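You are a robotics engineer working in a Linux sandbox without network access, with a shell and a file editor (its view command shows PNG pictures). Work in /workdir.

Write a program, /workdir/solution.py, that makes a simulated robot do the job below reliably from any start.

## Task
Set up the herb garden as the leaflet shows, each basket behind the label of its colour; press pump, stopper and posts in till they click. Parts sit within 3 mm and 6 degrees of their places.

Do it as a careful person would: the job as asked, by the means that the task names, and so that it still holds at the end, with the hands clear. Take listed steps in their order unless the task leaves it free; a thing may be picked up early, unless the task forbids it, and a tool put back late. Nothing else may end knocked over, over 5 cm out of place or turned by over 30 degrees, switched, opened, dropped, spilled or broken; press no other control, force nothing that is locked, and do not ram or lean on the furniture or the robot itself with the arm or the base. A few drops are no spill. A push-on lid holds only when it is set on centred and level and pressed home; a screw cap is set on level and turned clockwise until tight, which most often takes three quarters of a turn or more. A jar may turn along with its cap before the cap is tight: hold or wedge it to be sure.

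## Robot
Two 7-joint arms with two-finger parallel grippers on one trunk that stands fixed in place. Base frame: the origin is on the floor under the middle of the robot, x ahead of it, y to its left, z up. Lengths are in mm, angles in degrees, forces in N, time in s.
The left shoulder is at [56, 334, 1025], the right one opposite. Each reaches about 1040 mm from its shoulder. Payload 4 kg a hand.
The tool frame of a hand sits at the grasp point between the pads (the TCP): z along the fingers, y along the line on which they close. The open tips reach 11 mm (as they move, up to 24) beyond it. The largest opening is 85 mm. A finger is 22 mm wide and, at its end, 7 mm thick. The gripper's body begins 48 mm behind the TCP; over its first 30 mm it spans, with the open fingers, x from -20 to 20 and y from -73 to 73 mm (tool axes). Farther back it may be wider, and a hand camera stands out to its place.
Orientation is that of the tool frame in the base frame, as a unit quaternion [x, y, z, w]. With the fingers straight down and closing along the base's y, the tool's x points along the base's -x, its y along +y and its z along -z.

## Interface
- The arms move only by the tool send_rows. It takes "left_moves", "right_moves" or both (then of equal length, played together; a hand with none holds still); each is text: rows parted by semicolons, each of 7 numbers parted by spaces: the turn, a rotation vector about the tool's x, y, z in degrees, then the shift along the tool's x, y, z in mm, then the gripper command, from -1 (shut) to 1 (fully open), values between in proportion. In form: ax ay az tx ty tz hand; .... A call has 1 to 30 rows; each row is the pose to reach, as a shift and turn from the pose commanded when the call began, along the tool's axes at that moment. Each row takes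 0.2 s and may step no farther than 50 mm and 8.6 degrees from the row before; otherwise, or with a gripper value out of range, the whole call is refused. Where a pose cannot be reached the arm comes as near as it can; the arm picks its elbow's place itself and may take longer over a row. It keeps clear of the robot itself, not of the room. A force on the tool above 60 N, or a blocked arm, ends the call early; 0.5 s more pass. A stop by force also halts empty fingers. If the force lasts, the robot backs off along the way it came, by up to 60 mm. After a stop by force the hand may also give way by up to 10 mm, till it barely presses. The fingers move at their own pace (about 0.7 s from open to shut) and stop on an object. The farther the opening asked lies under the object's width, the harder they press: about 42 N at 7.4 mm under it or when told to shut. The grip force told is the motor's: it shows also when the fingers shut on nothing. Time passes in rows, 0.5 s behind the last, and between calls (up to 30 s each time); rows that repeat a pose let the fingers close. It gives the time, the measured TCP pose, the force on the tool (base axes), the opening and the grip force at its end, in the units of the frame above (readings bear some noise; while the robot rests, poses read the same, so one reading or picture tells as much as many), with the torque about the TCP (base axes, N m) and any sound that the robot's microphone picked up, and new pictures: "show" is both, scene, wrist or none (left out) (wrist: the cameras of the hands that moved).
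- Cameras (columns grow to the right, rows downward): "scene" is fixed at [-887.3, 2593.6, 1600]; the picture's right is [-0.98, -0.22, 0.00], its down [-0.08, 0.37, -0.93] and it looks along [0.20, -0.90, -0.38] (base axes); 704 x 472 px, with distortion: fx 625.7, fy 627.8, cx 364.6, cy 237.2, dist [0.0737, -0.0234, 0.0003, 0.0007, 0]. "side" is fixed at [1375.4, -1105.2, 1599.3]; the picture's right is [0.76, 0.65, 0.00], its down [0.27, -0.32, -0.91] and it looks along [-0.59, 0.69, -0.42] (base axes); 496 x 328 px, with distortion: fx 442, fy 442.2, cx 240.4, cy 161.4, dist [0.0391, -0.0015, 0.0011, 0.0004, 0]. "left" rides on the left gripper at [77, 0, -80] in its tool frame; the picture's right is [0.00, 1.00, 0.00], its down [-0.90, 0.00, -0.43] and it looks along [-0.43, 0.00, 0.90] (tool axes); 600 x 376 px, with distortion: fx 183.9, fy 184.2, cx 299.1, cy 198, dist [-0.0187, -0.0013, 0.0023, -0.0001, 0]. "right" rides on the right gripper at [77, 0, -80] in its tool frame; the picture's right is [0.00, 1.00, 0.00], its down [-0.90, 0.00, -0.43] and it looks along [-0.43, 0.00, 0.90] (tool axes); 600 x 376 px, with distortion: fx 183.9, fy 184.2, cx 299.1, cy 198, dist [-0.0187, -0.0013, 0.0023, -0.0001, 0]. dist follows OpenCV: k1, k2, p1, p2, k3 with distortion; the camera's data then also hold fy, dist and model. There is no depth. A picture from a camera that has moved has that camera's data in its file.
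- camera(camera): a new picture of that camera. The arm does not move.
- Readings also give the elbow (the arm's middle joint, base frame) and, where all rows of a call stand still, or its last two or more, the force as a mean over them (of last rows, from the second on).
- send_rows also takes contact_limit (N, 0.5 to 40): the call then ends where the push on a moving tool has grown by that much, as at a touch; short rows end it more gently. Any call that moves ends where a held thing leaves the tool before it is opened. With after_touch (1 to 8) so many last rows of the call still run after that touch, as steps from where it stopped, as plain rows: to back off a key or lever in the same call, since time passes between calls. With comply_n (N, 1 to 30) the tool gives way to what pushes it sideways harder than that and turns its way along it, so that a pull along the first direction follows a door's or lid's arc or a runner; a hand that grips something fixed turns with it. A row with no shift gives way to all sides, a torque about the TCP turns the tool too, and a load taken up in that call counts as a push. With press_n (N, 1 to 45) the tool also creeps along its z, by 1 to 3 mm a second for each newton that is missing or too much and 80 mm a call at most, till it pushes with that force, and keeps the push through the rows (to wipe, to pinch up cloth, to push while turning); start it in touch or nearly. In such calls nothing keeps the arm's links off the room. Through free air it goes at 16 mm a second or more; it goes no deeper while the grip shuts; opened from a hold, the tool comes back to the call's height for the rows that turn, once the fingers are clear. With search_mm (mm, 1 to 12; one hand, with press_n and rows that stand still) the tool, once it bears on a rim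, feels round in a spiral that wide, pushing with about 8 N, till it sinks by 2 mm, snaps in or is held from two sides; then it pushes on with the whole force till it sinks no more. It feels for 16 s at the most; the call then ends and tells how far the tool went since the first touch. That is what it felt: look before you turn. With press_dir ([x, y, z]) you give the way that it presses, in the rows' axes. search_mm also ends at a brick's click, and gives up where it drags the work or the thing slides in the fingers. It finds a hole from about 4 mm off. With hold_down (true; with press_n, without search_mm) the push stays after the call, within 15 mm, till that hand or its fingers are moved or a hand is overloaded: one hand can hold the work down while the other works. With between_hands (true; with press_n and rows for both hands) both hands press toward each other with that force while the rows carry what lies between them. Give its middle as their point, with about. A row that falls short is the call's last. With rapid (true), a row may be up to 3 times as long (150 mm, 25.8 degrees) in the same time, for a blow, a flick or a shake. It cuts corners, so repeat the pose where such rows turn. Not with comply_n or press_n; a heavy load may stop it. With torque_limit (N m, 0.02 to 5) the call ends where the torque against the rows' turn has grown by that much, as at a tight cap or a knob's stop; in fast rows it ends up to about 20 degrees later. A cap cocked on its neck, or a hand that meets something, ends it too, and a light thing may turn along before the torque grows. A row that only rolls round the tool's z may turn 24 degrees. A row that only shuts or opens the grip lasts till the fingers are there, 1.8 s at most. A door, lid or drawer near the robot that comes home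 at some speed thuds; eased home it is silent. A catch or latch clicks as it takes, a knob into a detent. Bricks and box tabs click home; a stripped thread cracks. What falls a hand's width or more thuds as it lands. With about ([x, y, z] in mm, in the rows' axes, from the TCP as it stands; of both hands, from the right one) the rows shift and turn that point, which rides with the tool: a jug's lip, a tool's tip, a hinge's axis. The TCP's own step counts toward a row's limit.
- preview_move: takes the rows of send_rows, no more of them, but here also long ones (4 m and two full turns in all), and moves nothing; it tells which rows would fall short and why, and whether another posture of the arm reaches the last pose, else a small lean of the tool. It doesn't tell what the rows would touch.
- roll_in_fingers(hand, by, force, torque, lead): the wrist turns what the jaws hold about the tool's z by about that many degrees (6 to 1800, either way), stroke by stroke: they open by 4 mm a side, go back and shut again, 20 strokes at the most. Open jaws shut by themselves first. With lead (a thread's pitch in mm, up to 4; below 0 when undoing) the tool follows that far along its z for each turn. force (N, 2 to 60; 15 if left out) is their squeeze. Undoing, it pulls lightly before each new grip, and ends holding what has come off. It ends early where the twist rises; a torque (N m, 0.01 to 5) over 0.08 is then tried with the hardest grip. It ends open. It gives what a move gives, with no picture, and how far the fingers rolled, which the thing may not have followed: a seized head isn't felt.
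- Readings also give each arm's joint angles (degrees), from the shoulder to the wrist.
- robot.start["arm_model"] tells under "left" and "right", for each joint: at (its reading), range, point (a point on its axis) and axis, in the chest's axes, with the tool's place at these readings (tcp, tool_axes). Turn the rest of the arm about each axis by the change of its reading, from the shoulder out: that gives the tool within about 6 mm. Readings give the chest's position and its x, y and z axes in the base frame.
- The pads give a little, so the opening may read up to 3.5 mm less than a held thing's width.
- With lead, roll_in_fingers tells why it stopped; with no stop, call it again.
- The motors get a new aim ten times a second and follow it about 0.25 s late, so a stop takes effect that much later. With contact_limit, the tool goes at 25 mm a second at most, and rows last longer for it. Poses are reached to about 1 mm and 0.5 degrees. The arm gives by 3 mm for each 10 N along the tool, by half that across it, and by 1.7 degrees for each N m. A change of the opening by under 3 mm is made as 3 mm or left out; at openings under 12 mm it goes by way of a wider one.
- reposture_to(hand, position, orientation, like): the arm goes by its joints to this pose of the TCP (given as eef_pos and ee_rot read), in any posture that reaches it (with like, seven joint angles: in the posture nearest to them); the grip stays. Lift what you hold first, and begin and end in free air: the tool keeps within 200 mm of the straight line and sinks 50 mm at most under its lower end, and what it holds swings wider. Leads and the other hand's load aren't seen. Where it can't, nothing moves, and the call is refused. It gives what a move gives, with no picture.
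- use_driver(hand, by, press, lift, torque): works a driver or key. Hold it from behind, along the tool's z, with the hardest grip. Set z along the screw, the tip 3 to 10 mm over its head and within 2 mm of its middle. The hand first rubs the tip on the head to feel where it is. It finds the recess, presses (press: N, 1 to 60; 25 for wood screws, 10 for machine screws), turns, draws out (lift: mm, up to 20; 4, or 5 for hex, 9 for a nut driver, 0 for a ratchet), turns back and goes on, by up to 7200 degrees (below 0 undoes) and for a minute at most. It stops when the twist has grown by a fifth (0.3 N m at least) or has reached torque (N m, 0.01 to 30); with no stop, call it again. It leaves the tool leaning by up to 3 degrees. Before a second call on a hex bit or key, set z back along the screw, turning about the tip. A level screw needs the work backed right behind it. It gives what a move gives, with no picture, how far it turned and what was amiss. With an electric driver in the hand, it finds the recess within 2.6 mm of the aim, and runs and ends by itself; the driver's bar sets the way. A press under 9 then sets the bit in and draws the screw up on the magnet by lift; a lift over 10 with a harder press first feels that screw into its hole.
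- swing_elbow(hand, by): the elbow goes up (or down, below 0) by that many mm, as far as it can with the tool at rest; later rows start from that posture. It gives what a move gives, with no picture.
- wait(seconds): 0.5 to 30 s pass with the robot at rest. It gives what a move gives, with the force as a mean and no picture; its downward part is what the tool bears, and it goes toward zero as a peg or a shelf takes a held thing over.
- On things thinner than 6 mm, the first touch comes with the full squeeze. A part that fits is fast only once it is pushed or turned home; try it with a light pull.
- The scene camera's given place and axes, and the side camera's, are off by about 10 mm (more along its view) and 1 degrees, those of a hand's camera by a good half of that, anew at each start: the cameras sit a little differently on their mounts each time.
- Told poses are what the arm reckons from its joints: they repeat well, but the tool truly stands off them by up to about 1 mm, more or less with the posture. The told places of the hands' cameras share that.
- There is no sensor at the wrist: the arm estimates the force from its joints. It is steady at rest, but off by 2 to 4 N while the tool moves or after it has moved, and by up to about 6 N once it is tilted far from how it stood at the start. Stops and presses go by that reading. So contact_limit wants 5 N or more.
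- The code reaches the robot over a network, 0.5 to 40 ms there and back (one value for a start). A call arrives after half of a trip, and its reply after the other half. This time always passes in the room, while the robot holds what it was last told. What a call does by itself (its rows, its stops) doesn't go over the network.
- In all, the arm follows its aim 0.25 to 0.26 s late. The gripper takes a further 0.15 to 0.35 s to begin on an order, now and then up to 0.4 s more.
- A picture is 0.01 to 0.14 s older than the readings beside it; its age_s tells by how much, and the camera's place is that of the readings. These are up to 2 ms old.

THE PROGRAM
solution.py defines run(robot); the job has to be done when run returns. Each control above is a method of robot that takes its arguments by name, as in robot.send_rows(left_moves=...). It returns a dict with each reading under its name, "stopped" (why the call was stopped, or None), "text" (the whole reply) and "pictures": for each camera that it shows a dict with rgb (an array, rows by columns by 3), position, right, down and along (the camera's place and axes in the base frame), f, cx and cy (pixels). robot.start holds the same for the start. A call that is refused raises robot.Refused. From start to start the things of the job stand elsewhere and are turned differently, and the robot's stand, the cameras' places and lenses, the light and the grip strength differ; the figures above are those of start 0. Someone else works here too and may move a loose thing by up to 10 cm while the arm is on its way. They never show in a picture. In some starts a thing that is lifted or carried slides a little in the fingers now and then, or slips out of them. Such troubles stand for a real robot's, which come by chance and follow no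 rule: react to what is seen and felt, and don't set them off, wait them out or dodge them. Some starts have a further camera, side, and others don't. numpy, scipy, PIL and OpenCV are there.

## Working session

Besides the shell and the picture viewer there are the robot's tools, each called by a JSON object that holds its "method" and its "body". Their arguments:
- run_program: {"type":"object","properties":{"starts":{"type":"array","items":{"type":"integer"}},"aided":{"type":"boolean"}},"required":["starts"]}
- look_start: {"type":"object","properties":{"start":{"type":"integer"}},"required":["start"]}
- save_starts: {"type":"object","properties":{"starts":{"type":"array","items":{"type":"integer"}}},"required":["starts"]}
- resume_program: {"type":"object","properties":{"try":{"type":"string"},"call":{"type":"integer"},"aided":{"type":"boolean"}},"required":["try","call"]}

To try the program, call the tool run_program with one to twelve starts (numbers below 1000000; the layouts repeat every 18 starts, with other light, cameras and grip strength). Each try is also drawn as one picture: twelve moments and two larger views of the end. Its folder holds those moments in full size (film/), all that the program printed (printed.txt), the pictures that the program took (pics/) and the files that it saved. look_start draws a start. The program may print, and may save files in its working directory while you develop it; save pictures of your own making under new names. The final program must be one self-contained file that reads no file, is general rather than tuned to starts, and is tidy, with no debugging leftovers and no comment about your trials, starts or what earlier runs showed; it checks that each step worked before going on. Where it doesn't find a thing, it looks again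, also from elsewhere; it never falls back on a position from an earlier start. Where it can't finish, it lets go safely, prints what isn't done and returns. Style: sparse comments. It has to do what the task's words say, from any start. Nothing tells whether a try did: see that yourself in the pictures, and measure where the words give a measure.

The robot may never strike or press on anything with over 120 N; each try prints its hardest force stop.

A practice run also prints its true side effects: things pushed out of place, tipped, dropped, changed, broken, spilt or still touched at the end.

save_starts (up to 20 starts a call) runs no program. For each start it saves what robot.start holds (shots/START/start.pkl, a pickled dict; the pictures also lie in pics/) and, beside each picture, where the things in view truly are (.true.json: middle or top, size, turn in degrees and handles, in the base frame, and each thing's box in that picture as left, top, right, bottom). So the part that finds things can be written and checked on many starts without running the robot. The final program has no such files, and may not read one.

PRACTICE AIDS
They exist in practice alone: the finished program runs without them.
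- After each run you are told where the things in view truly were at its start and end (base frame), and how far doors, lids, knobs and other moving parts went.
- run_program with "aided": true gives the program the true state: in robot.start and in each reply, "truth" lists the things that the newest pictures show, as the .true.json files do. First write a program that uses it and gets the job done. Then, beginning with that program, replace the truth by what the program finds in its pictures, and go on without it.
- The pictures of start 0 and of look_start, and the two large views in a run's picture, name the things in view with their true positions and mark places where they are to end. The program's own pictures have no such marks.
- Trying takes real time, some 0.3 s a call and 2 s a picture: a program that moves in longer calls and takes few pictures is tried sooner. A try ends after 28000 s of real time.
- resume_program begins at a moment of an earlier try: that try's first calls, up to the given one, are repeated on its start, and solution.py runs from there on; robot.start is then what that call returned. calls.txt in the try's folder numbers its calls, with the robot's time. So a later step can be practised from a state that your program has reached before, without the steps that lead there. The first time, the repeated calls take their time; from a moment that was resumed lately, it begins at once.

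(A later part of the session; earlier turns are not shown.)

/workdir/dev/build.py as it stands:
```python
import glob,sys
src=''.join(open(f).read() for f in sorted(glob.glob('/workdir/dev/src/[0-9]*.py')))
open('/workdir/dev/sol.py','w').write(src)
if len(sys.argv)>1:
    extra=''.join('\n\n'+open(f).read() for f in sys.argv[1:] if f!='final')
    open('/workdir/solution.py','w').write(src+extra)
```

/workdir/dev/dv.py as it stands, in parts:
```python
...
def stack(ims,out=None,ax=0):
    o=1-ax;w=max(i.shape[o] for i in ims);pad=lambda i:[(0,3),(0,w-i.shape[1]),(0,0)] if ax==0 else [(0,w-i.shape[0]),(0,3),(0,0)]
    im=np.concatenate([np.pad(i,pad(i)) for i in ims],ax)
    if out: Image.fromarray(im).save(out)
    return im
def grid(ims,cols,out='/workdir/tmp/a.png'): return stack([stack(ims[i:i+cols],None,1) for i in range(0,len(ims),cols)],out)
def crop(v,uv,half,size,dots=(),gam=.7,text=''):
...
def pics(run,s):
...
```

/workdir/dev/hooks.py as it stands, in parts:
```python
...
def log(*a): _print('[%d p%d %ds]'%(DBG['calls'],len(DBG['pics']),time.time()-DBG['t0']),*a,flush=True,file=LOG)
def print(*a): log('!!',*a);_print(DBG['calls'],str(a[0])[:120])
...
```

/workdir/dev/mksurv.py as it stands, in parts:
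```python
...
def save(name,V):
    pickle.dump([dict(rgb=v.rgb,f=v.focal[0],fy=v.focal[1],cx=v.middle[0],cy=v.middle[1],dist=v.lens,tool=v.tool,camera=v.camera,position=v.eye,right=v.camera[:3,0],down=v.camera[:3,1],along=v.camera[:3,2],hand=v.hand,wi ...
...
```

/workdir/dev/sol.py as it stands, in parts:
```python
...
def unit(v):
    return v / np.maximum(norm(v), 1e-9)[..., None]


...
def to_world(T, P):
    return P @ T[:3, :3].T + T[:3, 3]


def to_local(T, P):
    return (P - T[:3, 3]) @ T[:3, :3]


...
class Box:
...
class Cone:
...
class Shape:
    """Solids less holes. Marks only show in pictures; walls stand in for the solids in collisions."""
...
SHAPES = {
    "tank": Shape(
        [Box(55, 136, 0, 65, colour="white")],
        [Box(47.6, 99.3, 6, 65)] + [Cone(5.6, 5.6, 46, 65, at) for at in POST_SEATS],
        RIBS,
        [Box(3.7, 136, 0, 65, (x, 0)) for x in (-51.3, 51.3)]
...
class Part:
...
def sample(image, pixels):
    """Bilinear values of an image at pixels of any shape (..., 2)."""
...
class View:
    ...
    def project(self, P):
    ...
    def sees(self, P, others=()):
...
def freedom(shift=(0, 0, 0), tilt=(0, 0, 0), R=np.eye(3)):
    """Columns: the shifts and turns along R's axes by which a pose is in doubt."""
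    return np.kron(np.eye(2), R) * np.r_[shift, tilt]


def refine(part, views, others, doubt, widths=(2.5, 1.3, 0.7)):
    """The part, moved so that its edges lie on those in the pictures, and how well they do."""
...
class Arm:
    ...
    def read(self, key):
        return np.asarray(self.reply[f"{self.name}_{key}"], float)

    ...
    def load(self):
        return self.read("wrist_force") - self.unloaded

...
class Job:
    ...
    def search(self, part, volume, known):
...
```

View /workdir/runs/039_start215/film.png

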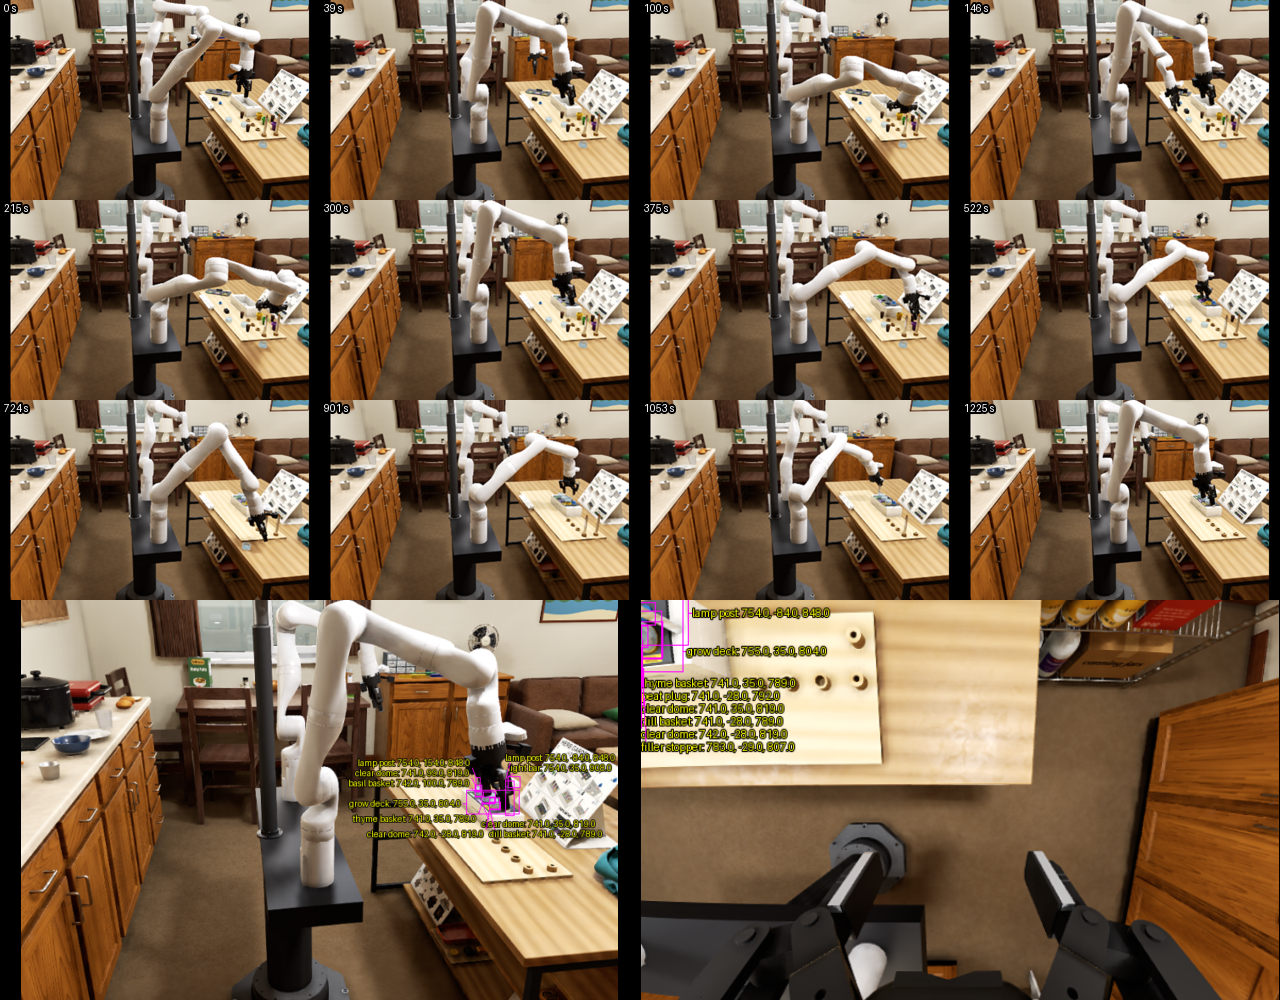

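```bash
cd /workdir && ls runs/039_start207 runs/039_start207/film | head -40; ls shots/0 shots/0/pics; python - <<'E'
import json,glob
for f in sorted(glob.glob('/workdir/shots/0/pics/*true.json'))[:2]:
    print(f);d=json.load(open(f))
    print(str(d)[:2500])
E
```

```text
runs/039_start207:
calls.txt
film
film.png
log.txt
pics
pics.pkl
printed.txt
solution.py

runs/039_start207/film:
00_0s.png
01_39s.png
02_64s.png
03_129s.png
04_162s.png
05_224s.png
06_281s.png
07_393s.png
08_497s.png
09_685s.png
10_805s.png
11_912s.png
shots/0:
pics
start.pkl

shots/0/pics:
000_left.json
000_left.png
000_left.true.json
000_right.json
000_right.png
000_right.true.json
000_scene.json
000_scene.png
000_scene.true.json
000_side.json
000_side.png
000_side.true.json
/workdir/shots/0/pics/000_left.true.json
{'time_s': 0.0, 'things': [{'name': 'grow deck', 'centre': [740.0, 415.0, 746.0], 'size': [208.0, 106.0, 29.0], 'yaw': -90.0, 'tilt': 0, 'foot_top_z': [732.0, 761.0], 'box': [279, 241, 370, 277]}, {'name': 'basil basket', 'centre': [775.0, -112.0, 756.0], 'size': [45.0, 45.0, 49.0], 'yaw': 5.0, 'tilt': 0, 'foot_top_z': [732.0, 781.0], 'box': [91, 262, 123, 286]}, {'name': 'peat plug', 'centre': [675.0, -82.0, 755.0], 'size': [24.0, 24.0, 47.0], 'yaw': -13.0, 'tilt': 0, 'foot_top_z': [732.0, 779.0], 'box': [87, 232, 116, 251]}, {'name': 'clear dome', 'centre': [531.0, 56.0, 747.0], 'size': [45.0, 45.0, 30.0], 'yaw': -124.0, 'tilt': 0, 'foot_top_z': [732.0, 762.0], 'box': [128, 164, 161, 190]}, {'name': 'thyme basket', 'centre': [765.0, -197.0, 756.0], 'size': [45.0, 45.0, 49.0], 'yaw': -90.0, 'tilt': 0, 'foot_top_z': [732.0, 781.0], 'box': [56, 258, 90, 283]}, {'name': 'peat plug', 'centre': [850.0, -84.0, 743.0], 'size': [24.0, 24.0, 47.0], 'yaw': -42.0, 'tilt': 0, 'foot_top_z': [720.0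, 767.0], 'box': [124, 282, 141, 300]}, {'name': 'clear dome', 'centre': [640.0, -253.0, 747.0], 'size': [45.0, 45.0, 30.0], 'yaw': -7.0, 'tilt': 0, 'foot_top_z': [732.0, 762.0], 'box': [13, 212, 47, 234]}, {'name': 'dill basket', 'centre': [765.0, -53.0, 756.0], 'size': [45.0, 45.0, 49.0], 'yaw': -90.0, 'tilt': 0, 'foot_top_z': [732.0, 781.0], 'box': [114, 265, 136, 284]}, {'name': 'peat plug', 'centre': [685.0, -190.0, 755.0], 'size': [24.0, 24.0, 47.0], 'yaw': -90.0, 'tilt': 0, 'foot_top_z': [732.0, 779.0], 'box': [44, 236, 71, 254]}, {'name': 'clear dome', 'centre': [639.0, -321.0, 735.0], 'size': [45.0, 45.0, 30.0], 'yaw': 75.0, 'tilt': 0, 'foot_top_z': [720.0, 750.0], 'box': [-5, 209, 23, 230]}, {'name': 'light bar', 'centre': [537.0, 251.0, 740.0], 'size': [270.0, 44.0, 16.0], 'yaw': -81.0, 'tilt': 0, 'foot_top_z': [732.0, 748.0], 'box': [174, 156, 316, 200]}, {'name': 'water pump', 'centre': [639.0, 253.0, 745.0], 'size': [40.0, 26.0, 36.0], 'yaw': 113.0, 'tilt': 90, 'foot_top_z': [732.0, 758.0], 'box': [239, 213, 261, 233]}, {'name': 'filler stopper', 'centre': [656.0, 460.0, 743.0], 'size': [28.0, 28.0, 23.0], 'yaw': 152.0, 'tilt': 0, 'foot_top_z': [732.0, 755.0], 'box': [339, 224, 352, 237]}, {'name': 'lamp post', 'centre': [760.0, -263.0, 801.0], 'size': [15.0, 15.0, 138.0], 'yaw': -90.0, 'tilt': 0, 'foot_top_z': [732.0, 870.0], 'box': [-16, 261, 57, 314]}, {'name': 'lamp post', 'centre': [685.0, -263.0, 801.0], 'size': [15.0, 15.0, 138.0], 'yaw': -90.0, 'tilt': 0
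/workdir/shots/0/pics/000_right.true.json
{'time_s': 0.0, 'things': [{'name': 'grow deck', 'centre': [740.0, 415.0, 746.0], 'size': [208.0, 106.0, 29.0], 'yaw': -90.0, 'tilt': 0, 'foot_top_z': [732.0, 761.0], 'box': [602, 240, 635, 268]}, {'name': 'basil basket', 'centre': [775.0, -112.0, 756.0], 'size': [45.0, 45.0, 49.0], 'yaw': 5.0, 'tilt': 0, 'foot_top_z': [732.0, 781.0], 'box': [459, 260, 484, 281]}, {'name': 'peat plug', 'centre': [675.0, -82.0, 755.0], 'size': [24.0, 24.0, 47.0], 'yaw': -13.0, 'tilt': 0, 'foot_top_z': [732.0, 779.0], 'box': [484, 234, 508, 251]}, {'name': 'clear dome', 'centre': [531.0, 56.0, 747.0], 'size': [45.0, 45.0, 30.0], 'yaw': -124.0, 'tilt': 0, 'foot_top_z': [732.0, 762.0], 'box': [552, 181, 582, 201]}, {'name': 'thyme basket', 'centre': [765.0, -197.0, 756.0], 'size': [45.0, 45.0, 49.0], 'yaw': -90.0, 'tilt': 0, 'foot_top_z': [732.0, 781.0], 'box': [434, 258, 453, 278]}, {'name': 'peat plug', 'centre': [850.0, -84.0, 743.0], 'size': [24.0, 24.0, 47.0], 'yaw': -42.0, 'tilt': 0, 'foot_top_z': [720.0, 767.0], 'box': [458, 276, 476, 293]}, {'name': 'clear dome', 'centre': [640.0, -253.0, 747.0], 'size': [45.0, 45.0, 30.0], 'yaw': -7.0, 'tilt': 0, 'foot_top_z': [732.0, 762.0], 'box': [423, 220, 446, 238]}, {'name': 'dill basket', 'centre': [765.0, -53.0, 756.0], 'size': [45.0, 45.0, 49.0], 'yaw': -90.0, 'tilt': 0, 'foot_top_z': [732.0, 781.0], 'box': [480, 258, 506, 278]}, {'name': 'peat plug', 'centre': [685.0, -190.0, 755.0], 'size': [24.0, 24.0, 47.0], 'yaw': -90.0, 'tilt': 0, 'foot_top_z': [732.0, 779.0], 'box': [448, 239, 466, 254]}, {'name': 'clear dome', 'centre': [639.0, -321.0, 735.0], 'size': [45.0, 45.0, 30.0], 'yaw': 75.0, 'tilt': 0, 'foot_top_z': [720.0, 750.0], 'box': [397, 216, 417, 235]}, {'name': 'light bar', 'centre': [537.0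, 251.0, 740.0], 'size': [270.0, 44.0, 16.0], 'yaw': -81.0, 'tilt': 0, 'foot_top_z': [732.0, 748.0], 'box': [573, 183, 636, 210]}, {'name': 'water pump', 'centre': [639.0, 253.0, 745.0], 'size': [40.0, 26.0, 36.0], 'yaw': 113.0, 'tilt': 90, 'foot_top_z': [732.0, 758.0], 'box': [594, 219, 621, 235]}, {'name': 'filler stopper', 'centre': [656.0, 460.0, 743.0], 'size': [28.0, 28.0, 23.0], 'yaw': 152.0, 'tilt': 0, 'foot_top_z': [732.0, 755.0]}, {'name': 'lamp post', 'centre': [760.0, -263.0, 801.0], 'size': [15.0, 15.0, 138.0], 'yaw': -90.0, 'tilt': 0, 'foot_top_z': [732.0, 870.0], 'box': [417, 262, 450, 301]}, {'name': 'lamp post', 'centre': [685.0, -263.0, 801.0], 'size': [15.0, 15.0, 138.0], 'yaw': -90.0, 'tilt': 0, 'foot_top_z': [7
```

```bash
cd /workdir/dev && cat > t_b.py <<'E'
import pickle,glob,numpy as np,collections
np.set_printoptions(suppress=True,precision=2)
rows=collections.defaultdict(list)
for f in sorted(glob.glob('/workdir/runs/03[0-8]_start*/pics.pkl')):
    C=pickle.load(open(f,'rb'))
    T={}
    for c in C[-16:]:
        for t in c['truth']: T[t['name'],tuple(t['centre'])]=t
    T=list(T.values());tank=[t for t in T if t['name']=='garden tank']
    if not tank: continue
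    o=np.array(tank[-1]['centre']);out=[]
    for t in T:
        d=np.array(t['centre'])-o;n=t['name'].split()[-1]
        if abs(d[0])<50 and abs(d[1])<130 and n not in('tank','board'):
            y=min((-119,119) if n=='post' else (-64,0,64),key=lambda y:abs(d[1]-y))
            x={'basket':-14,'plug':-14,'dome':-14,'stopper':30,'pump':23.5}.get(n,0)
            e=d[:2]-(x,y)
            if np.abs(e).max()<5: rows[n].append(e);out.append('%s%+d%+d'%(n[:2],*np.round(e)))
    print(f[14:26],o,tank[-1]['yaw'],' '.join(sorted(out)))
for n,e in rows.items():
    e=np.array(e);print(n,len(e),e.mean(0),e.std(0),np.percentile(np.hypot(*e.T),[50,90,100]))
E
python t_b.py
```

```text
030_start35/ [752.  35. 764.] -90.0 ba+0+0 ba+0+1 ba+0+1 ba+0+1 de+0+0 do+0+1 do+0-1 do+1+1 pl+0+0 pl+0-1 pl+1-1 po+0+0 po-1+0 pu+0+0 st-1+0
031_start11/ [754. -65. 764.] -90.0 pu+2+1
031_start12/ [754. -65. 764.] -90.0 pu+0+0
031_start15/ [754. -65. 764.] -90.0 pu+2+0
031_start16/ [754.  85. 764.] -90.0 pu+0+1
031_start2/p [754.  85. 764.] -90.0 pu+0+0
031_start5/p [754. -15. 764.] -90.0 pu+0+1
031_start9/p [754.  35. 764.] -90.0 pu-2+0
032_start12/ [754. -65. 764.] -90.0 ba+0+1 ba+0+1 ba+0+2 ba+1+1 ba+1+1 de+0+1 do+0+1 do+2+1 do-1+2 pl+0+2 pl+1+2 pl-1+0 po+0+0 po+0+0 pu+0+0 st-1+1
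032_start15/ [754. -65. 764.] -90.0 ba+0+0 ba+1+0 ba+1+1 ba+2+0 de+1+0 do+1+0 do+2+0 do+2+1 pl+1+0 pl+1+1 pl+1-1 po+0+0 po+0+0 pu+0+0 st-1+0
032_start28/ [754.  35. 764.] -90.0 ba+0+0 ba+0+1 ba+1+0 ba+1+1 de+0+0 do+0+0 do+0+0 do+0+1 do+0-1 do+1+0 do+1+1 pl+0+0 pl+0+0 pl+1+0 pu+0+0 st-1+0
032_start31/ [754. 135. 764.] -90.0 ba+1+0 ba+2-1 ba+2-1 ba-1+0 de+1+0 do+1+0 do+2-1 do+3-1 pl+0+0 pl+1+0 pl+1+0 po+0+0 po+0+0 pu+0+0 st+0+0
033_start23/ [754. -15. 764.] -90.0 ba+1+0 ba+1+0 ba+1+1 ba+2+2 de+1+1 do+2+0 do+2+1 do+3+2 pl+1+0 pl+1+2 pl+2+1 po+0+0 po+0+0 pu+0+0 st+0+1
033_start27/ [754.  35. 764.] -90.0 ba+1+0 ba+1+0 ba+2-1 ba+2-2 de+1-1 do+1+1 do+2-1 do+2-2 pl+1-1 pl+1-1 pl+2-1 po+0+0 po+0+0 pu+0+0 st+0-1
033_start28/ [754.  35. 764.] -90.0 ba+0+0 ba+1+0 ba+2+0 ba+2+0 de+1+0 do+2+0 do+2-1 do+3+0 pl+1+0 pl+1+0 pl+2-1 po+0+0 po+0+0 pu+0+0 st+0+0
033_start34/ [754.  85. 764.] -90.0 ba+0-1 ba+1+0 ba+1+1 ba+2-1 de+1+0 do+1+1 do+2+0 do+3-1 pl+1+1 pl+2+0 pl+3-1 po+0+0 po+0+0 pu+0+0 st+0+0
033_start47/ [754. -65. 764.] -90.0 ba+0+0 ba+0+0 ba+0+0 ba+1+0 de+0+0 do+0+0 do+0-1 do+1+1 pl+0+0 pl+1+0 pl+1+1 po+0+0 po+0+0 pu+0+0 st+0+0
033_start74/ [754.  85. 764.] -90.0 de+1-1 pu+0+0
035_start22/ [754. 135. 764.] -90.0 ba+1+0 ba+1-1 ba+2+0 ba+2+0 de+1-1 do+1-1 do+2+0 do+3+0 pl+2+0 pl+2-1 pl+2-2 po+0+0 po+0+0 pu+0+0 st+0-1
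035_start25/ [754.  85. 764.] -90.0 ba+0+0 ba+0+0 ba+0+1 ba+1+0 de+0+0 do+0+0 do+0+1 do-1-1 pl+1+0 pl+1-1 pl-1+0 po+0+0 po+0+0 pu+0+0 st-1+0
035_start32/ [754.  85. 764.] -90.0 ba+0-1 ba+1+0 ba+1+0 ba-1+1 de+0+0 do+0+1 do+1-1 do-1+0 pl+0+0 pl+1+0 pl-2+1 po+0+0 po+0+0 pu+0+0 st-1+0
035_start38/ [754.  85. 764.] -90.0 ba+0-1 ba+2-1 ba+2-2 ba+2-2 de+1-1 do+1-1 do+2-2 do+3+0 pl+1-1 pl+1-2 pl+2-1 po+0+0 po+0+0 pu+0+0 st+0-1
035_start53/ [754.  35. 764.] -90.0 ba+2+0 ba+2+0 ba+2-1 de+1+0 do+2+0 do+2+1 do+3+0 pl+1+1 pl+1-1 pl+3+2 po+0+0 po+0+0 pu+0+0 st+0+0
035_start74/ [754.  85. 764.] -90.0 ba+0+0 ba+1+0 ba+1-1 ba+1-2 de+0-1 do+0-1 do+1+0 do+1-1 pl+0-1 pl+1-1 pl+2-1 po+0+0 po+0+0 pu+0+0 st-1-1
036_start42/ [754. -15. 764.] -90.0 ba+0+0 ba+1+0 ba+1+0 ba-1+1 de+0+0 do+0+0 do+1+0 do+2+1 pl+0+1 pl+1+0 pl-1+0 po+0+0 po+0+0 pu+0+0 st+0+0
036_start46/ [754.  35. 764.] -90.0 ba+0+0 ba+0+1 ba-1+0 ba-1+1 de+0+0 do+0+0 do+0+1 do+0-1 pl+0+0 pl+0+1 pl-1+1 po+0+0 po+0+0 pu+0+0 st-1+0
036_start53/ [754.  35. 764.] -90.0 ba+1+0 ba+1+0 ba+2+0 ba-1+1 de+1+0 do+0+0 do+2+0 do+2+0 pl+1+0 pl+1+1 pl+2+0 po+0+0 po+0+0 pu+0+0 st+0+0
036_start55/ [754. 135. 764.] -90.0 ba+0+0 ba+0+0 ba+0+0 ba+0-1 de-1+0 do+0+0 do+0+1 do+0-1 pl+0+0 pl-1+0 pl-1+0 po+0+0 po+0+0 pu+0+0 st-2+0
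036_start68/ [753.  85. 764.] -90.0 ba+1+0 ba+1+1 ba+2+1 ba+2+1 de+1+0 do+0+1 do+2+1 do+3+0 pl+1+1 pl+1+1 pl+2+0 po+0+0 po+1+0 pu+0+0 st+0+0
036_start72/ [754. 135. 764.] -90.0 ba+1+1 ba+2+0 ba+2-1 ba+2-1 de+1-1 do+2+0 do+2+0 do+2-1 pl+1+1 pl+1-1 pl+2-1 po+0+0 po+0+0 pu+0+0 st+0-1
037_start22/ [754. 142. 764.] -90.0 de+0-1 po+0+0 po+0+0 pu+0+0 st-1+0
037_start23/ [755.  11. 764.] -89.0 de+0-1 po-2+0 pu+0+0 st+0-1
037_start68/ [754.  85. 764.] -90.0 de+1+0 po+0+0 po+0+0 pu+0+0 st+0+0
038_start100 [754.  35. 764.] -90.0 de+1-1 pu+0+0 st-3+2
038_start101 [754. -65. 764.] -90.0 
038_start102 [754. -65. 764.] -90.0 pu+0+0
038_start103 [754. 135. 764.] -90.0 de+0+0 pu+0+0
038_start104 [754.  85. 764.] -90.0 
038_start105 [754. -65. 764.] -90.0 ba+0+0 ba+1+0 ba+1+0 de+0-1 do+0+0 do+1+0 do+2+1 pl+1+1 pl+2+0 pl-1+0 po+0+0 po+0+0 pu+0+0 st-1-1
deck 29 [ 0.48 -0.28] [0.56 0.58] [1.   1.41 1.41]
basket 70 [0.99 0.01] [0.87 0.84] [1.21 2.24 2.83]
plug 69 [0.81 0.  ] [1.  0.9] [1.41 2.24 3.61]
dome 72 [1.14 0.04] [1.11 0.86] [1.41 2.98 3.61]
bar 21 [0.19 0.14] [0.66 0.71] [1.   1.41 1.41]
pump 37 [-0.36  0.08] [0.53 0.27] [0.5  1.12 1.8 ]
stopper 27 [-0.56 -0.11] [0.74 0.68] [1.   1.41 3.61]
post 49 [-0.04  0.  ] [0.35 0.  ] [0. 0. 2.]
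```

```bash
cd /workdir && python -c "
from PIL import Image
a=Image.open('start0/pics/000_left.png');print(a.size);a.resize((a.width*2,a.height*2),Image.LANCZOS).save('tmp/a.png')"; ls start0/pics; cat start0/pics/000_left.json | head -c 1500
```

```text
(600, 376)
000_left.json
000_left.png
000_right.json
000_right.png
000_scene.json
000_scene.png
000_side.json
000_side.png
{"position": [428.3, 357.2, 1073.2], "right": [-0.0007, 1.0, 0.0], "down": [0.9024, 0.0006, 0.431], "along": [0.431, 0.0003, -0.9024], "f": 183.9, "cx": 299.1, "cy": 198.0, "fy": 184.2, "dist": [-0.0187, -0.0013, 0.0023, -0.0001, 0], "model": "radial", "age_s": 0.049}
```

View /workdir/tmp/a.png

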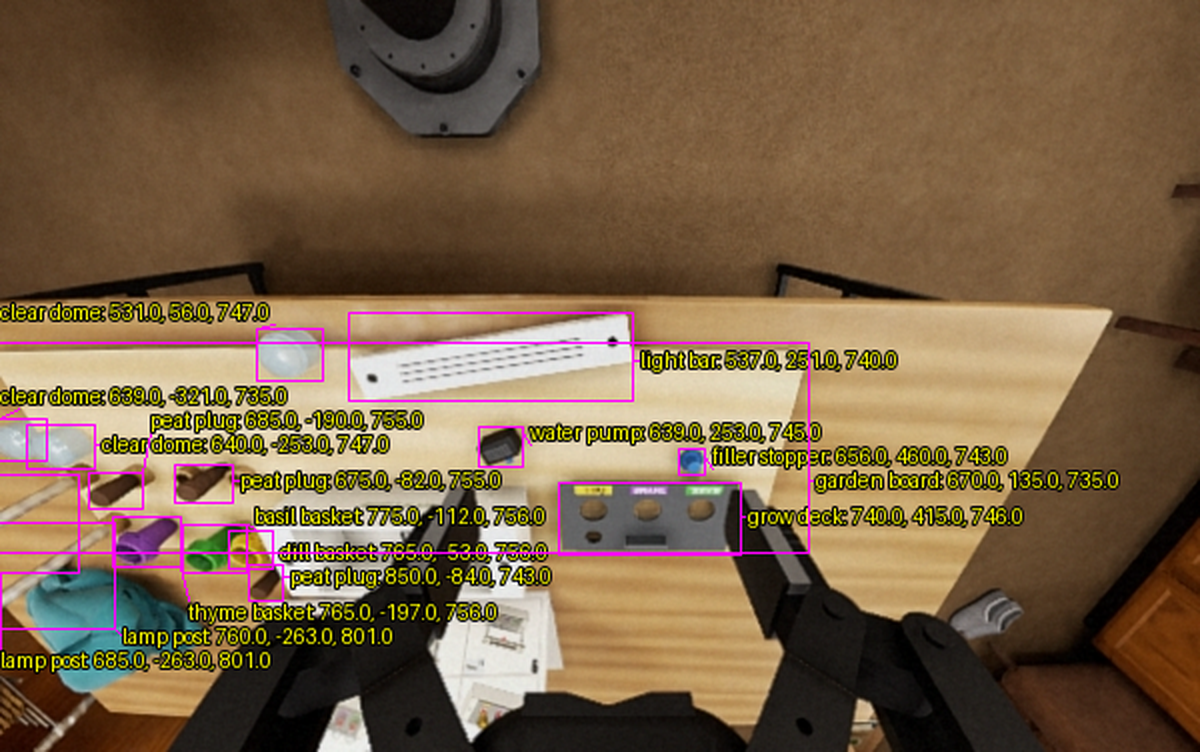

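```bash
cd /workdir/dev && cat > t_d.py <<'E'
from dv import *
from scipy.optimize import minimize
def mk(bx=-14,by=64,br=16.5,fx=30,fy=-64,fr=10.2,hx=53,hy=104):
    return Shape([Box(hx,hy,7,11,colour='grey'),Box(46.6,98.3,0,7,colour='grey'),Box(5,25,11,29,(30,0),'grey')],
      [Box(43.6,95.3,0,7),Cone(fr,fr,7,11,(fx,fy))]+[Cone(br,br,7,11,(bx,y)) for y in(by,0,-by)],[])
def resid(part,views,others):
    """pose by outer edges + tab, then shift/radius of each hole by its own edges"""
    sol.SHAPES['deck']=Shape(mk().solids,mk().holes[:1]);p=Part('deck',None,part.T)
    sol.SHAPES['deck']=mk();p=refine(Part('deck',None,part.T),views,others,freedom((2,2,2),(2,2,2)),(1.3,.7))
    out=[]
    for (c,r) in [((-14,64),16.5),((-14,0),16.5),((-14,-64),16.5),((30,-64),10.2)]:
        A=[];b=[]
        for v in views:
            t=np.radians(np.arange(0,360,5));o=np.stack([np.cos(t),np.sin(t),0*t],-1);e=to_local(p.T,v.eye)-(*c,11)
            k=(o[:,:2]@unit(e[:2])>-2)  # all
            far=o[:,:2]@e[:2]<r
            for oo,f in zip(o,far):
                z=11  # top rim
                d=np.arange(-2.5,2.51,.1);P=to_world(p.T,(*c,z)+np.outer(r+d,oo))
                if not v.sees(P[25:26],others)[0]: continue
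                g=sample(v.smooth,v.project(P)).mean(-1);g=np.abs(ndimage.gaussian_filter1d(g,2,order=1));i=g.argmax()
                if 2<i<48 and g[i]>.6 and not f: A.append([*oo[:2],1]);b.append(d[i])
        out.append((np.array(A),np.array(b)))
    E=[]
    for (n,h,tt) in [(X,53,Y*90),(-X,53,Y*90),(Y,104,X*45),(-Y,104,X*45)]:
        b=[]
        for v in views:
            if (to_local(p.T,v.eye)@n)>h: continue
            for s in np.linspace(-1,1,25):
                d=np.arange(-2.5,2.51,.1);P=to_world(p.T,11*Z+s*tt+np.outer(h+d,n))
                if not v.sees(P[25:26],others)[0]: continue
                g=sample(v.smooth,v.project(P)).mean(-1);g=np.abs(ndimage.gaussian_filter1d(g,2,order=1));i=g.argmax()
                if 2<i<48 and g[i]>.6: b.append(d[i])
        E.append(b)
    return out,E
H=[[] for _ in range(4)];EE=[[] for _ in range(4)]
for run,ss in ((39,(200,207,212,213,214,215)),(36,(42,46,53,55,68,72))):
  for s in ss:
    V=pics(run,s)
    for i,v in enumerate(V[16:60],16):
        if v.held and v.held.kind=='deck' and V[i-1].tag=='pick':
            W=V[i-3:i-1];d=[p for p in V[i-1].parts if p.kind=='deck'][0]
            o,E=resid(d,W+V[:16],[p for p in V[i-1].parts if p is not d])
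            for h,x in zip(H,o): h.append(x)
            for h,x in zip(EE,E): h+=x
            break
for h in H:
    A=np.vstack([a for a,b in h if len(b)]);b=np.concatenate([b for a,b in h])
    print(len(b),least_squares(lambda x:A@x-b,np.zeros(3),loss='cauchy',f_scale=.3).x)
print([(len(e),np.median(e)) for e in EE])
E
python t_d.py
```

```text
2620 [ 0.13 -0.09 -0.13]
2240 [-0.   -0.04  0.01]
2542 [ 0.05  0.02 -0.03]
4698 [-0.82  0.09 -0.15]
[(2834, np.float64(0.10000000000000231)), (1074, np.float64(-0.19999999999999796)), (2114, np.float64(-0.19999999999999796)), (1492, np.float64(-0.09999999999999787))]
```

```bash
cd /workdir && grep -A14 -E "INSPECT (deck|green|yellow)" runs/039_start207/log.txt | cut -c1-170 | head -70; grep -A12 -E "INSPECT dome" runs/039_start212/log.txt | cut -c1-170 | head -40
python - <<'E'
import re,glob,collections,numpy as np
np.set_printoptions(precision=2,suppress=True)
D=collections.defaultdict(list)
for f in glob.glob('/workdir/runs/03[3-9]_start*/log.txt'):
    L=open(f).read().split('\n');last=None;inh=None
    for l in L:
        m=re.search(r'down left (\S+) xy \[(.*?)\] load \[(.*?)\]',l)
        if m: last=[float(m[1]),*map(float,m[2].split()),*map(float,m[3].split())]
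        m=re.search(r'inhand \[(.*?)\]',l)
        if m: inh=list(map(float,m[1].split()))
        m=re.search(r'CONFIRM (?:\w+ )?(\w+) True \[(.*?)\]',l)
        if m and last: D[m[1]].append(last+list(map(float,m[2].split()))+inh)
for k,v in D.items():
    v=np.array(v);print(k,len(v),'left,dx,dy,load3,confirm3,inhand3');print('  ',v.mean(0));print('  ',v.std(0));print('   corr x',np.corrcoef(v.T)[6],'\n   corr y',np.corrcoef(v.T)[7])
E
```

```text
[93 p22 278s] INSPECT deck left [786.7 378.1 746.4]  deck 0.59/905
[98 p23 284s]    down left -0.4 xy [ 0.1 -0.4] load [-1.5 -1.4  0.6] w 29.9 
[100 p23 288s]   picked c19 tilt9 tw7 d680 STAGE w 11.9/10.0 f 39.6 [ -8  68 -21  47  24  59 -18] deck 0.62/391
[103 p24 298s]   inhand [-0.8 -0.4  2.3] [-0.1  0.2  0.1] 0.48 SLID 0.64 
[103 p24 298s]   over tilt9 tw37 d594 [ 28  54 -19  74  29  49 -56]
[106 p24 306s]    down left 3.9 xy [ 0.4 -0.5] load [-0.2  1.1 -0.6] w 11.9 STOP
[115 p26 315s] INSPECT deck left [581.8   3.4 746.2]  deck 0.56/1101
[120 p27 323s]    down left -0.1 xy [ 0.5 -0. ] load [ 0.  -0.8 -0.4] w 70.5 
[122 p27 327s]   picked c10 tilt30 tw-68 d563 last w 49.9/50.0 f 34.9 [ -8  72 -60  82  44  39  40] deck 0.69/387
[126 p28 340s]   inhand [-0.2  0.1 -0.4] [ 0.  -0.8 -0.2] 0.79  
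[126 p28 340s]   over tilt30 tw27 d645 [ 20  58 -19  58  43  44 -52] tank 0.76/108 
[128 p28 345s]    down left 3.7 xy [ 0.4 -0.3] load [-0.5  2.3  3.8] w 49.9 
[138 p30 357s]   CONFIRM deck True [ 0.7 -0.2 -0.4] mis 1.2 deck 0.63/973 
[146 p32 368s] INSPECT stopper right [540.6 125.5 742.5]  stopper 0.77/182
[151 p33 374s]    down left -0.4 xy [ 0.2 -0.2] load [-1.4 -0.7 -0.7] w 33.6 
[153 p33 378s]   picked c12 tilt30 tw2 d507 last w 14.8/14.0 f 38.4 [41 50 -3 95  9  5 -5] stopper 0.78/95
[156 p34 384s]   inhand [ 0.2 -0.1  0.1] [ 0.  -0.2  0. ] 0.65  
[156 p34 385s]   over tilt30 tw-9 d633 [ 26  55   4  61   3  34 -12] tank 0.65/394 deck 0.66/303 
[159 p34 393s]    down left 5.2 xy [0.1 0.1] load [-2.5 -2.2  6.6] w 14.8 
[160 p34 395s]    bear [-4.3 -3.1  9.9] [777.9 -31.4 831.8] [ 0.  -0.1 -7.9] [-4. 31.  3.] 
[161 p34 397s]    stop None heard snap
--
[171 p36 411s] INSPECT green basket right [ 763.6 -225.9  755.9]  basket 0.73/387
[176 p37 417s]    down left -1.0 xy [0. 0.] load [ 1.3 -0.8  2.7] w 57.1 
[178 p37 421s]   picked c12 tilt29 tw8 d559 last w 35.7/36.8 f 19.3 [ 4 52 -6 82 -1 16 10] basket 0.81/215
[181 p38 428s]   inhand [-0.  -0.1 -0.1] [-0.  -0.2 -0. ] 0.69  
[181 p38 428s]   over tilt30 tw-2 d652 [32 56 -1 54  3 40 -5] tank 0.76/257 deck 0.76/172 
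[183 p38 436s]    down left 4.1 xy [0.2 0.6] load [0.6 0.  6.2] w 35.7 
[193 p40 447s]   CONFIRM green basket True [0.3 0.4 0.4] mis 0.7 basket 0.65/349 
[199 p42 455s] INSPECT purple basket right [ 763.8 -298.3  756.2]  basket 0.67/412
[204 p43 462s]    down left -0.3 xy [0.4 0.1] load [ 0.2 -0.5  1.7] w 57.1 
[206 p43 467s]   picked c12 tilt20 tw-37 d624 last w 36.8/36.8 f 19.3 [ 16  57  18  66  -3  42 -36] basket 0.80/225
[209 p44 475s]   inhand [ 0.3 -0.3  0.2] [-0.1 -0.2 -0.1] 0.57  
[209 p44 476s]   over tilt20 tw2 d675 [27 59 -2 45  1 56  1] tank 0.61/309 deck 0.56/224 
[211 p44 482s]    down left 4.3 xy [0.5 0.4] load [-0.4 -1.4  5. ] w 36.8 
[221 p46 495s]   CONFIRM purple basket True [0.5 0.1 0.5] mis 0.9 basket 0.60/348 
[227 p48 502s] INSPECT yellow basket right [ 763.7 -154.1  756. ]  basket 0.62/432
[232 p49 508s]    down left 0.1 xy [ 0.4 -0.2] load [ 0.   0.9 -0.4] w 56.8 
[234 p49 514s]   picked c12 tilt19 tw0 d626 last w 35.7/36.8 f 19.3 [14 57  1 65 -2 38  3] basket 0.72/225
[237 p50 521s]   inhand [ 0.3 -0.2  0.2] [ 0.1 -0.1  0. ] 0.65  
[237 p50 521s]   over tilt20 tw-10 d649 [ 27  54   4  54   0  52 -10] tank 0.59/320 deck 0.57/228 
[239 p50 528s]    down left 4.7 xy [1.2 0.7] load [-1.9  2.4  4.7] w 35.7 
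[249 p52 542s]   CONFIRM yellow basket True [0.6 0.7 0.7] mis 1.3 basket 0.75/355 
[255 p54 554s] INSPECT plug right [ 644.6 -219.2  755. ]  plug 0.71/128
[260 p55 563s]    down left 0.1 xy [0.1 0.4] load [ 0.9  2.2 -0.6] w 43.5 
[262 p55 568s]     grip 22.6: 22.9 f 1.1
[262 p55 568s]   picked c13 tilt30 tw4 d442 last w 22.9/23.6 f 1.1 [  7  42  -4 108   3   0   2] plug 0.73/32
[265 p56 577s]   inhand [-0. -0. -0.] [0.  0.2 0. ] 0.42  
[265 p56 577s]   over tilt29 tw-2 d656 [32 56 -2 53  5 41 -6] tank 0.76/263 deck 0.76/174 basket 0.68/64 
[267 p56 584s]    down left 0.9 xy [0.6 0. ] load [2.8 1.2 2.9] w 23.2 
[276 p58 601s]   CONFIRM plug True [-0.1 -0.1  0.6] mis 0.7 plug 0.49/69 
[348 p68 767s] INSPECT dome left [ 553.1 -199.3  745.7]  dome 0.61/208
[353 p69 775s]    down left -0.1 xy [0.6 0.2] load [-2.2  0.9  0. ] w 65.1 
[359 p69 789s]     grip 43.2: 44.1 f 2.8
[359 p69 789s]   picked c11 tilt10 tw0 d673 last w 44.1/44.6 f 2.8 [ 36  70 -34  49  37  60 -17] dome 0.75/160
[362 p70 799s]   inhand [-0.3  0.1 -0.3] [-0.  -0.3 -0. ] 0.52  
[362 p70 800s]   over tilt10 tw-16 d661 [  2  61 -36  49  31  68   2] tank 0.64/329 deck 0.59/244 basket 0.62/37 
[364 p70 807s]    down left 1.0 xy [ 0.9 -0.1] load [ 1.1 -0.5  2. ] w 44.1 
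[373 p72 819s]   CONFIRM dome True [ 0.4 -0.6  0.1] mis 1.0 dome 0.83/214 
[379 p74 830s] INSPECT dome left [ 631.  -195.2  746.5]  dome 0.73/214
[384 p75 838s]    down left -1.0 xy [-0.2 -0.3] load [0.8 0.5 0.5] w 64.7 
[386 p75 844s]     grip 43.6: 44.5 f 1.8
[390 p75 853s]     grip 43.2: 44.5 f 2.7
[390 p75 853s]   picked c12 tilt19 tw-2 d670 last w 44.5/44.6 f 2.7 [ 31  70 -31  50  38  47 -15] dome 0.76/120
[393 p76 862s]   inhand [-0.2  0.  -0.2] [0.  0.2 0. ] 0.69  
[393 p76 863s]   over tilt19 tw-29 d638 [ -1  60 -42  59  34  54  11] tank 0.69/289 deck 0.65/230 basket 0.07/13 
[395 p76 870s]    down left 1.4 xy [ 0.2 -0.8] load [-0.7  1.1  2.4] w 44.5 
[405 p78 889s]   CONFIRM dome True [ 0.6 -0.5  0.2] mis 0.9 dome 0.82/210 
[413 p80 903s] INSPECT dome right [ 722.2 -374.2  735. ]  dome 0.69/245
[418 p81 914s]    down left -0.1 xy [-0.2 -0. ] load [-1.3  0.   1. ] w 65.1 
[420 p81 917s]     grip 43.6: 44.5 f 3.0
[420 p81 917s]   picked c14 tilt30 tw92 d655 last w 44.5/44.6 f 3.0 [-18  67   2  56 -35  64 111] dome 0.94/142
[423 p82 928s]   inhand [-0.1 -0.  -0.1] [ 0.  -0.2  0. ] 0.78  
[423 p82 929s]   over tilt30 tw22 d622 [ 28  53  12  66 -36  37  46] tank 0.68/298 deck 0.63/238 basket 0.00/0 
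[425 p82 936s]    down left 1.7 xy [ 0.4 -0. ] load [ 1.3 -0.3  2.5] w 44.9 
[435 p84 953s]   CONFIRM dome True [ 0.1 -0.3  0.8] mis 1.0 dome 0.81/194 
[441 p86 964s] INSPECT post right [ 760.5 -312.3  801.6]  post 0.59/318
[446 p87 971s]    down left 0.0 xy [-0.  -0.6] load [ 0.6 -1.1  0.6] w 34.7 
[448 p87 976s]   picked c9 tilt39 tw-2 d500 last w 14.8/15.0 f 32.5 [  3  44   2  96 -50  -1  47] post 0.64/65
[452 p88 988s]   inhand [ 0.  0. -0.] [0.  0.1 0. ] 0.61  
[452 p88 989s]   over tilt39 tw9 d685 [ 42  61  23  44 -38  41  28] tank 0.61/99 Traceback (most recent call last):
  File "<stdin>", line 12, in <module>
TypeError: can only concatenate list (not "NoneType") to list
```

```bash
cd /workdir && cat > dev/t_acc.py <<'E'
import re,glob,collections,numpy as np,sys
np.set_printoptions(precision=2,suppress=True,linewidth=200)
D=collections.defaultdict(list);P=[]
for f in glob.glob('/workdir/runs/%s_start*/log.txt'%sys.argv[1]):
    L=open(f).read().split('\n');last=None;inh=None
    for l in L:
        m=re.search(r'down left (\S+) xy \[(.*?)\] load \[(.*?)\]',l)
        if m: last=[float(m[1]),*map(float,m[2].split()),*map(float,m[3].split())]
        if 'picked' in l and last: P.append(last)
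        m=re.search(r'inhand \[(.*?)\]',l)
        if m: inh=list(map(float,m[1].split()))
        m=re.search(r'CONFIRM (?:\w+ )?(\w+) True \[(.*?)\]',l)
        if m and last and inh: D[m[1]].append(last+list(map(float,m[2].split()))+inh)
P=np.array(P);print('pick',len(P),P.mean(0),P.std(0))
for k,v in D.items():
    v=np.array(v);print(k,len(v),'left,dx,dy,load3,confirm3,inhand3');print('  ',v.mean(0));print('  ',v.std(0));print('   corr x',np.corrcoef(v.T)[6],'\n   corr y',np.corrcoef(v.T)[7])
E
python dev/t_acc.py '03[3-9]'
```

```text
pick 440 [-0.23  0.05  0.01 -0.    0.14  0.4 ] [0.34 0.32 0.33 1.01 1.03 1.16]
deck 29 left,dx,dy,load3,confirm3,inhand3
   [ 3.79  0.33 -0.17 -0.59  0.07  4.26  0.28 -0.32 -0.3  -0.08 -0.09 -0.11]
   [0.28 0.37 0.35 1.46 0.96 1.67 0.67 0.33 0.21 0.24 0.12 0.24]
   corr x [ 0.33 -0.07 -0.17 -0.38  0.22 -0.24  1.    0.2  -0.33 -0.6   0.15 -0.58] 
   corr y [ 0.04 -0.25  0.61 -0.22  0.2  -0.09  0.2   1.   -0.21  0.01  0.19  0.04]
basket 72 left,dx,dy,load3,confirm3,inhand3
   [ 4.38  0.63  0.3  -0.79 -0.59  5.25  0.47  0.37  0.3   0.09 -0.08  0.04]
   [0.56 0.35 0.32 1.32 1.11 1.04 0.46 0.41 0.27 0.22 0.12 0.18]
   corr x [-0.32  0.26 -0.24 -0.02 -0.11  0.21  1.   -0.08 -0.11 -0.15 -0.01 -0.15] 
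   corr y [ 0.01  0.01  0.5   0.22 -0.08 -0.02 -0.08  1.   -0.07 -0.06  0.25 -0.08]
plug 72 left,dx,dy,load3,confirm3,inhand3
   [ 0.92  0.27 -0.03  0.03 -0.03  1.99 -0.07 -0.04  0.66 -0.01 -0.03 -0.01]
   [0.55 0.33 0.31 1.26 1.02 1.41 0.39 0.44 0.24 0.22 0.1  0.16]
   corr x [-0.01  0.24 -0.12 -0.01  0.09  0.18  1.   -0.26 -0.13 -0.02  0.02  0.05] 
   corr y [ 0.17 -0.1   0.43 -0.13 -0.18  0.09 -0.26  1.    0.25 -0.19 -0.01 -0.24]
dome 72 left,dx,dy,load3,confirm3,inhand3
   [ 1.37  0.33 -0.08 -0.04  0.05  2.91  0.15 -0.11  0.49 -0.07 -0.04 -0.13]
   [0.5  0.33 0.38 1.15 0.93 1.27 0.57 0.57 0.33 0.23 0.09 0.26]
   corr x [-0.15  0.36 -0.19  0.07  0.03 -0.13  1.   -0.12 -0.01  0.14 -0.07 -0.14] 
   corr y [-0.21 -0.1   0.41 -0.05  0.06 -0.03 -0.12  1.    0.17  0.06 -0.06  0.01]
bar 22 left,dx,dy,load3,confirm3,inhand3
   [ 3.86  0.28  0.07 -0.18  0.02  5.1  -0.01  0.23 -0.1  -0.11 -0.03 -0.1 ]
   [0.67 0.34 0.35 0.98 1.07 1.41 0.5  0.45 0.36 0.13 0.06 0.13]
   corr x [-0.43  0.38 -0.21 -0.05  0.54 -0.36  1.   -0.14 -0.16 -0.12 -0.04 -0.25] 
   corr y [-0.   -0.04  0.4  -0.24 -0.39 -0.15 -0.14  1.   -0.32  0.06  0.11  0.12]
pump 4 left,dx,dy,load3,confirm3,inhand3
   [ 5.12  0.98  0.4  -1.35 -0.28  4.95 -0.38  0.33  1.   -0.42 -0.05  0.22]
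   [0.16 0.2  0.31 0.27 1.   0.48 0.08 0.47 0.22 0.59 0.09 0.58]
   corr x [-0.41 -0.7  -0.98 -0.62  0.93  0.47  1.   -0.47  0.13 -0.24  0.52  0.67] 
   corr y [ 0.78  0.14  0.42  0.77 -0.28 -0.01 -0.47  1.   -0.17  0.9  -0.9  -0.83]
stopper 3 left,dx,dy,load3,confirm3,inhand3
   [ 4.97  0.73  0.1  -0.4   0.73  5.53 -0.67  0.07  1.47  0.03  0.03  0.07]
   [0.31 0.25 0.45 0.83 1.62 0.81 0.25 0.17 0.24 0.09 0.05 0.05]
   corr x [ 0.84 -0.93  0.76 -0.48 -0.98  0.91  1.   -1.   -0.94 -0.19 -0.94 -0.19] 
   corr y [-0.78  0.89 -0.82  0.4   1.   -0.94 -1.    1.    0.97  0.28  0.97  0.28]
post 3 left,dx,dy,load3,confirm3,inhand3
   [ 4.63  1.03  0.23 -0.77  0.7   5.5  -0.63  0.07  1.93 -0.13  0.   -0.1 ]
   [0.12 0.29 0.41 0.5  0.67 0.71 1.03 0.21 0.31 0.12 0.08 0.08]
   corr x [ 0.47 -0.28 -0.46 -1.   -0.78 -0.93  1.   -0.46 -0.03  0.17  0.36  0.36] 
   corr y [ 0.56  0.98  1.    0.43 -0.19  0.11 -0.46  1.   -0.87 -0.95 -0.99 -0.99]
```

```bash
cd /workdir/dev && cat > t_w.py <<'E'
from dv import *
ims=[]
for s in (212,213):
    V=pics(39,s)
    for v in (V[-18],V[-17],V[-14]):
        b=[p for p in V[-1].parts if p.kind=='bar'][0]
        ims.append(crop(v,v.project(b.centre-40*Z),150,520,gam=1.3))
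grid(ims,3)
E
python t_w.py
```

```text
(no output)
```

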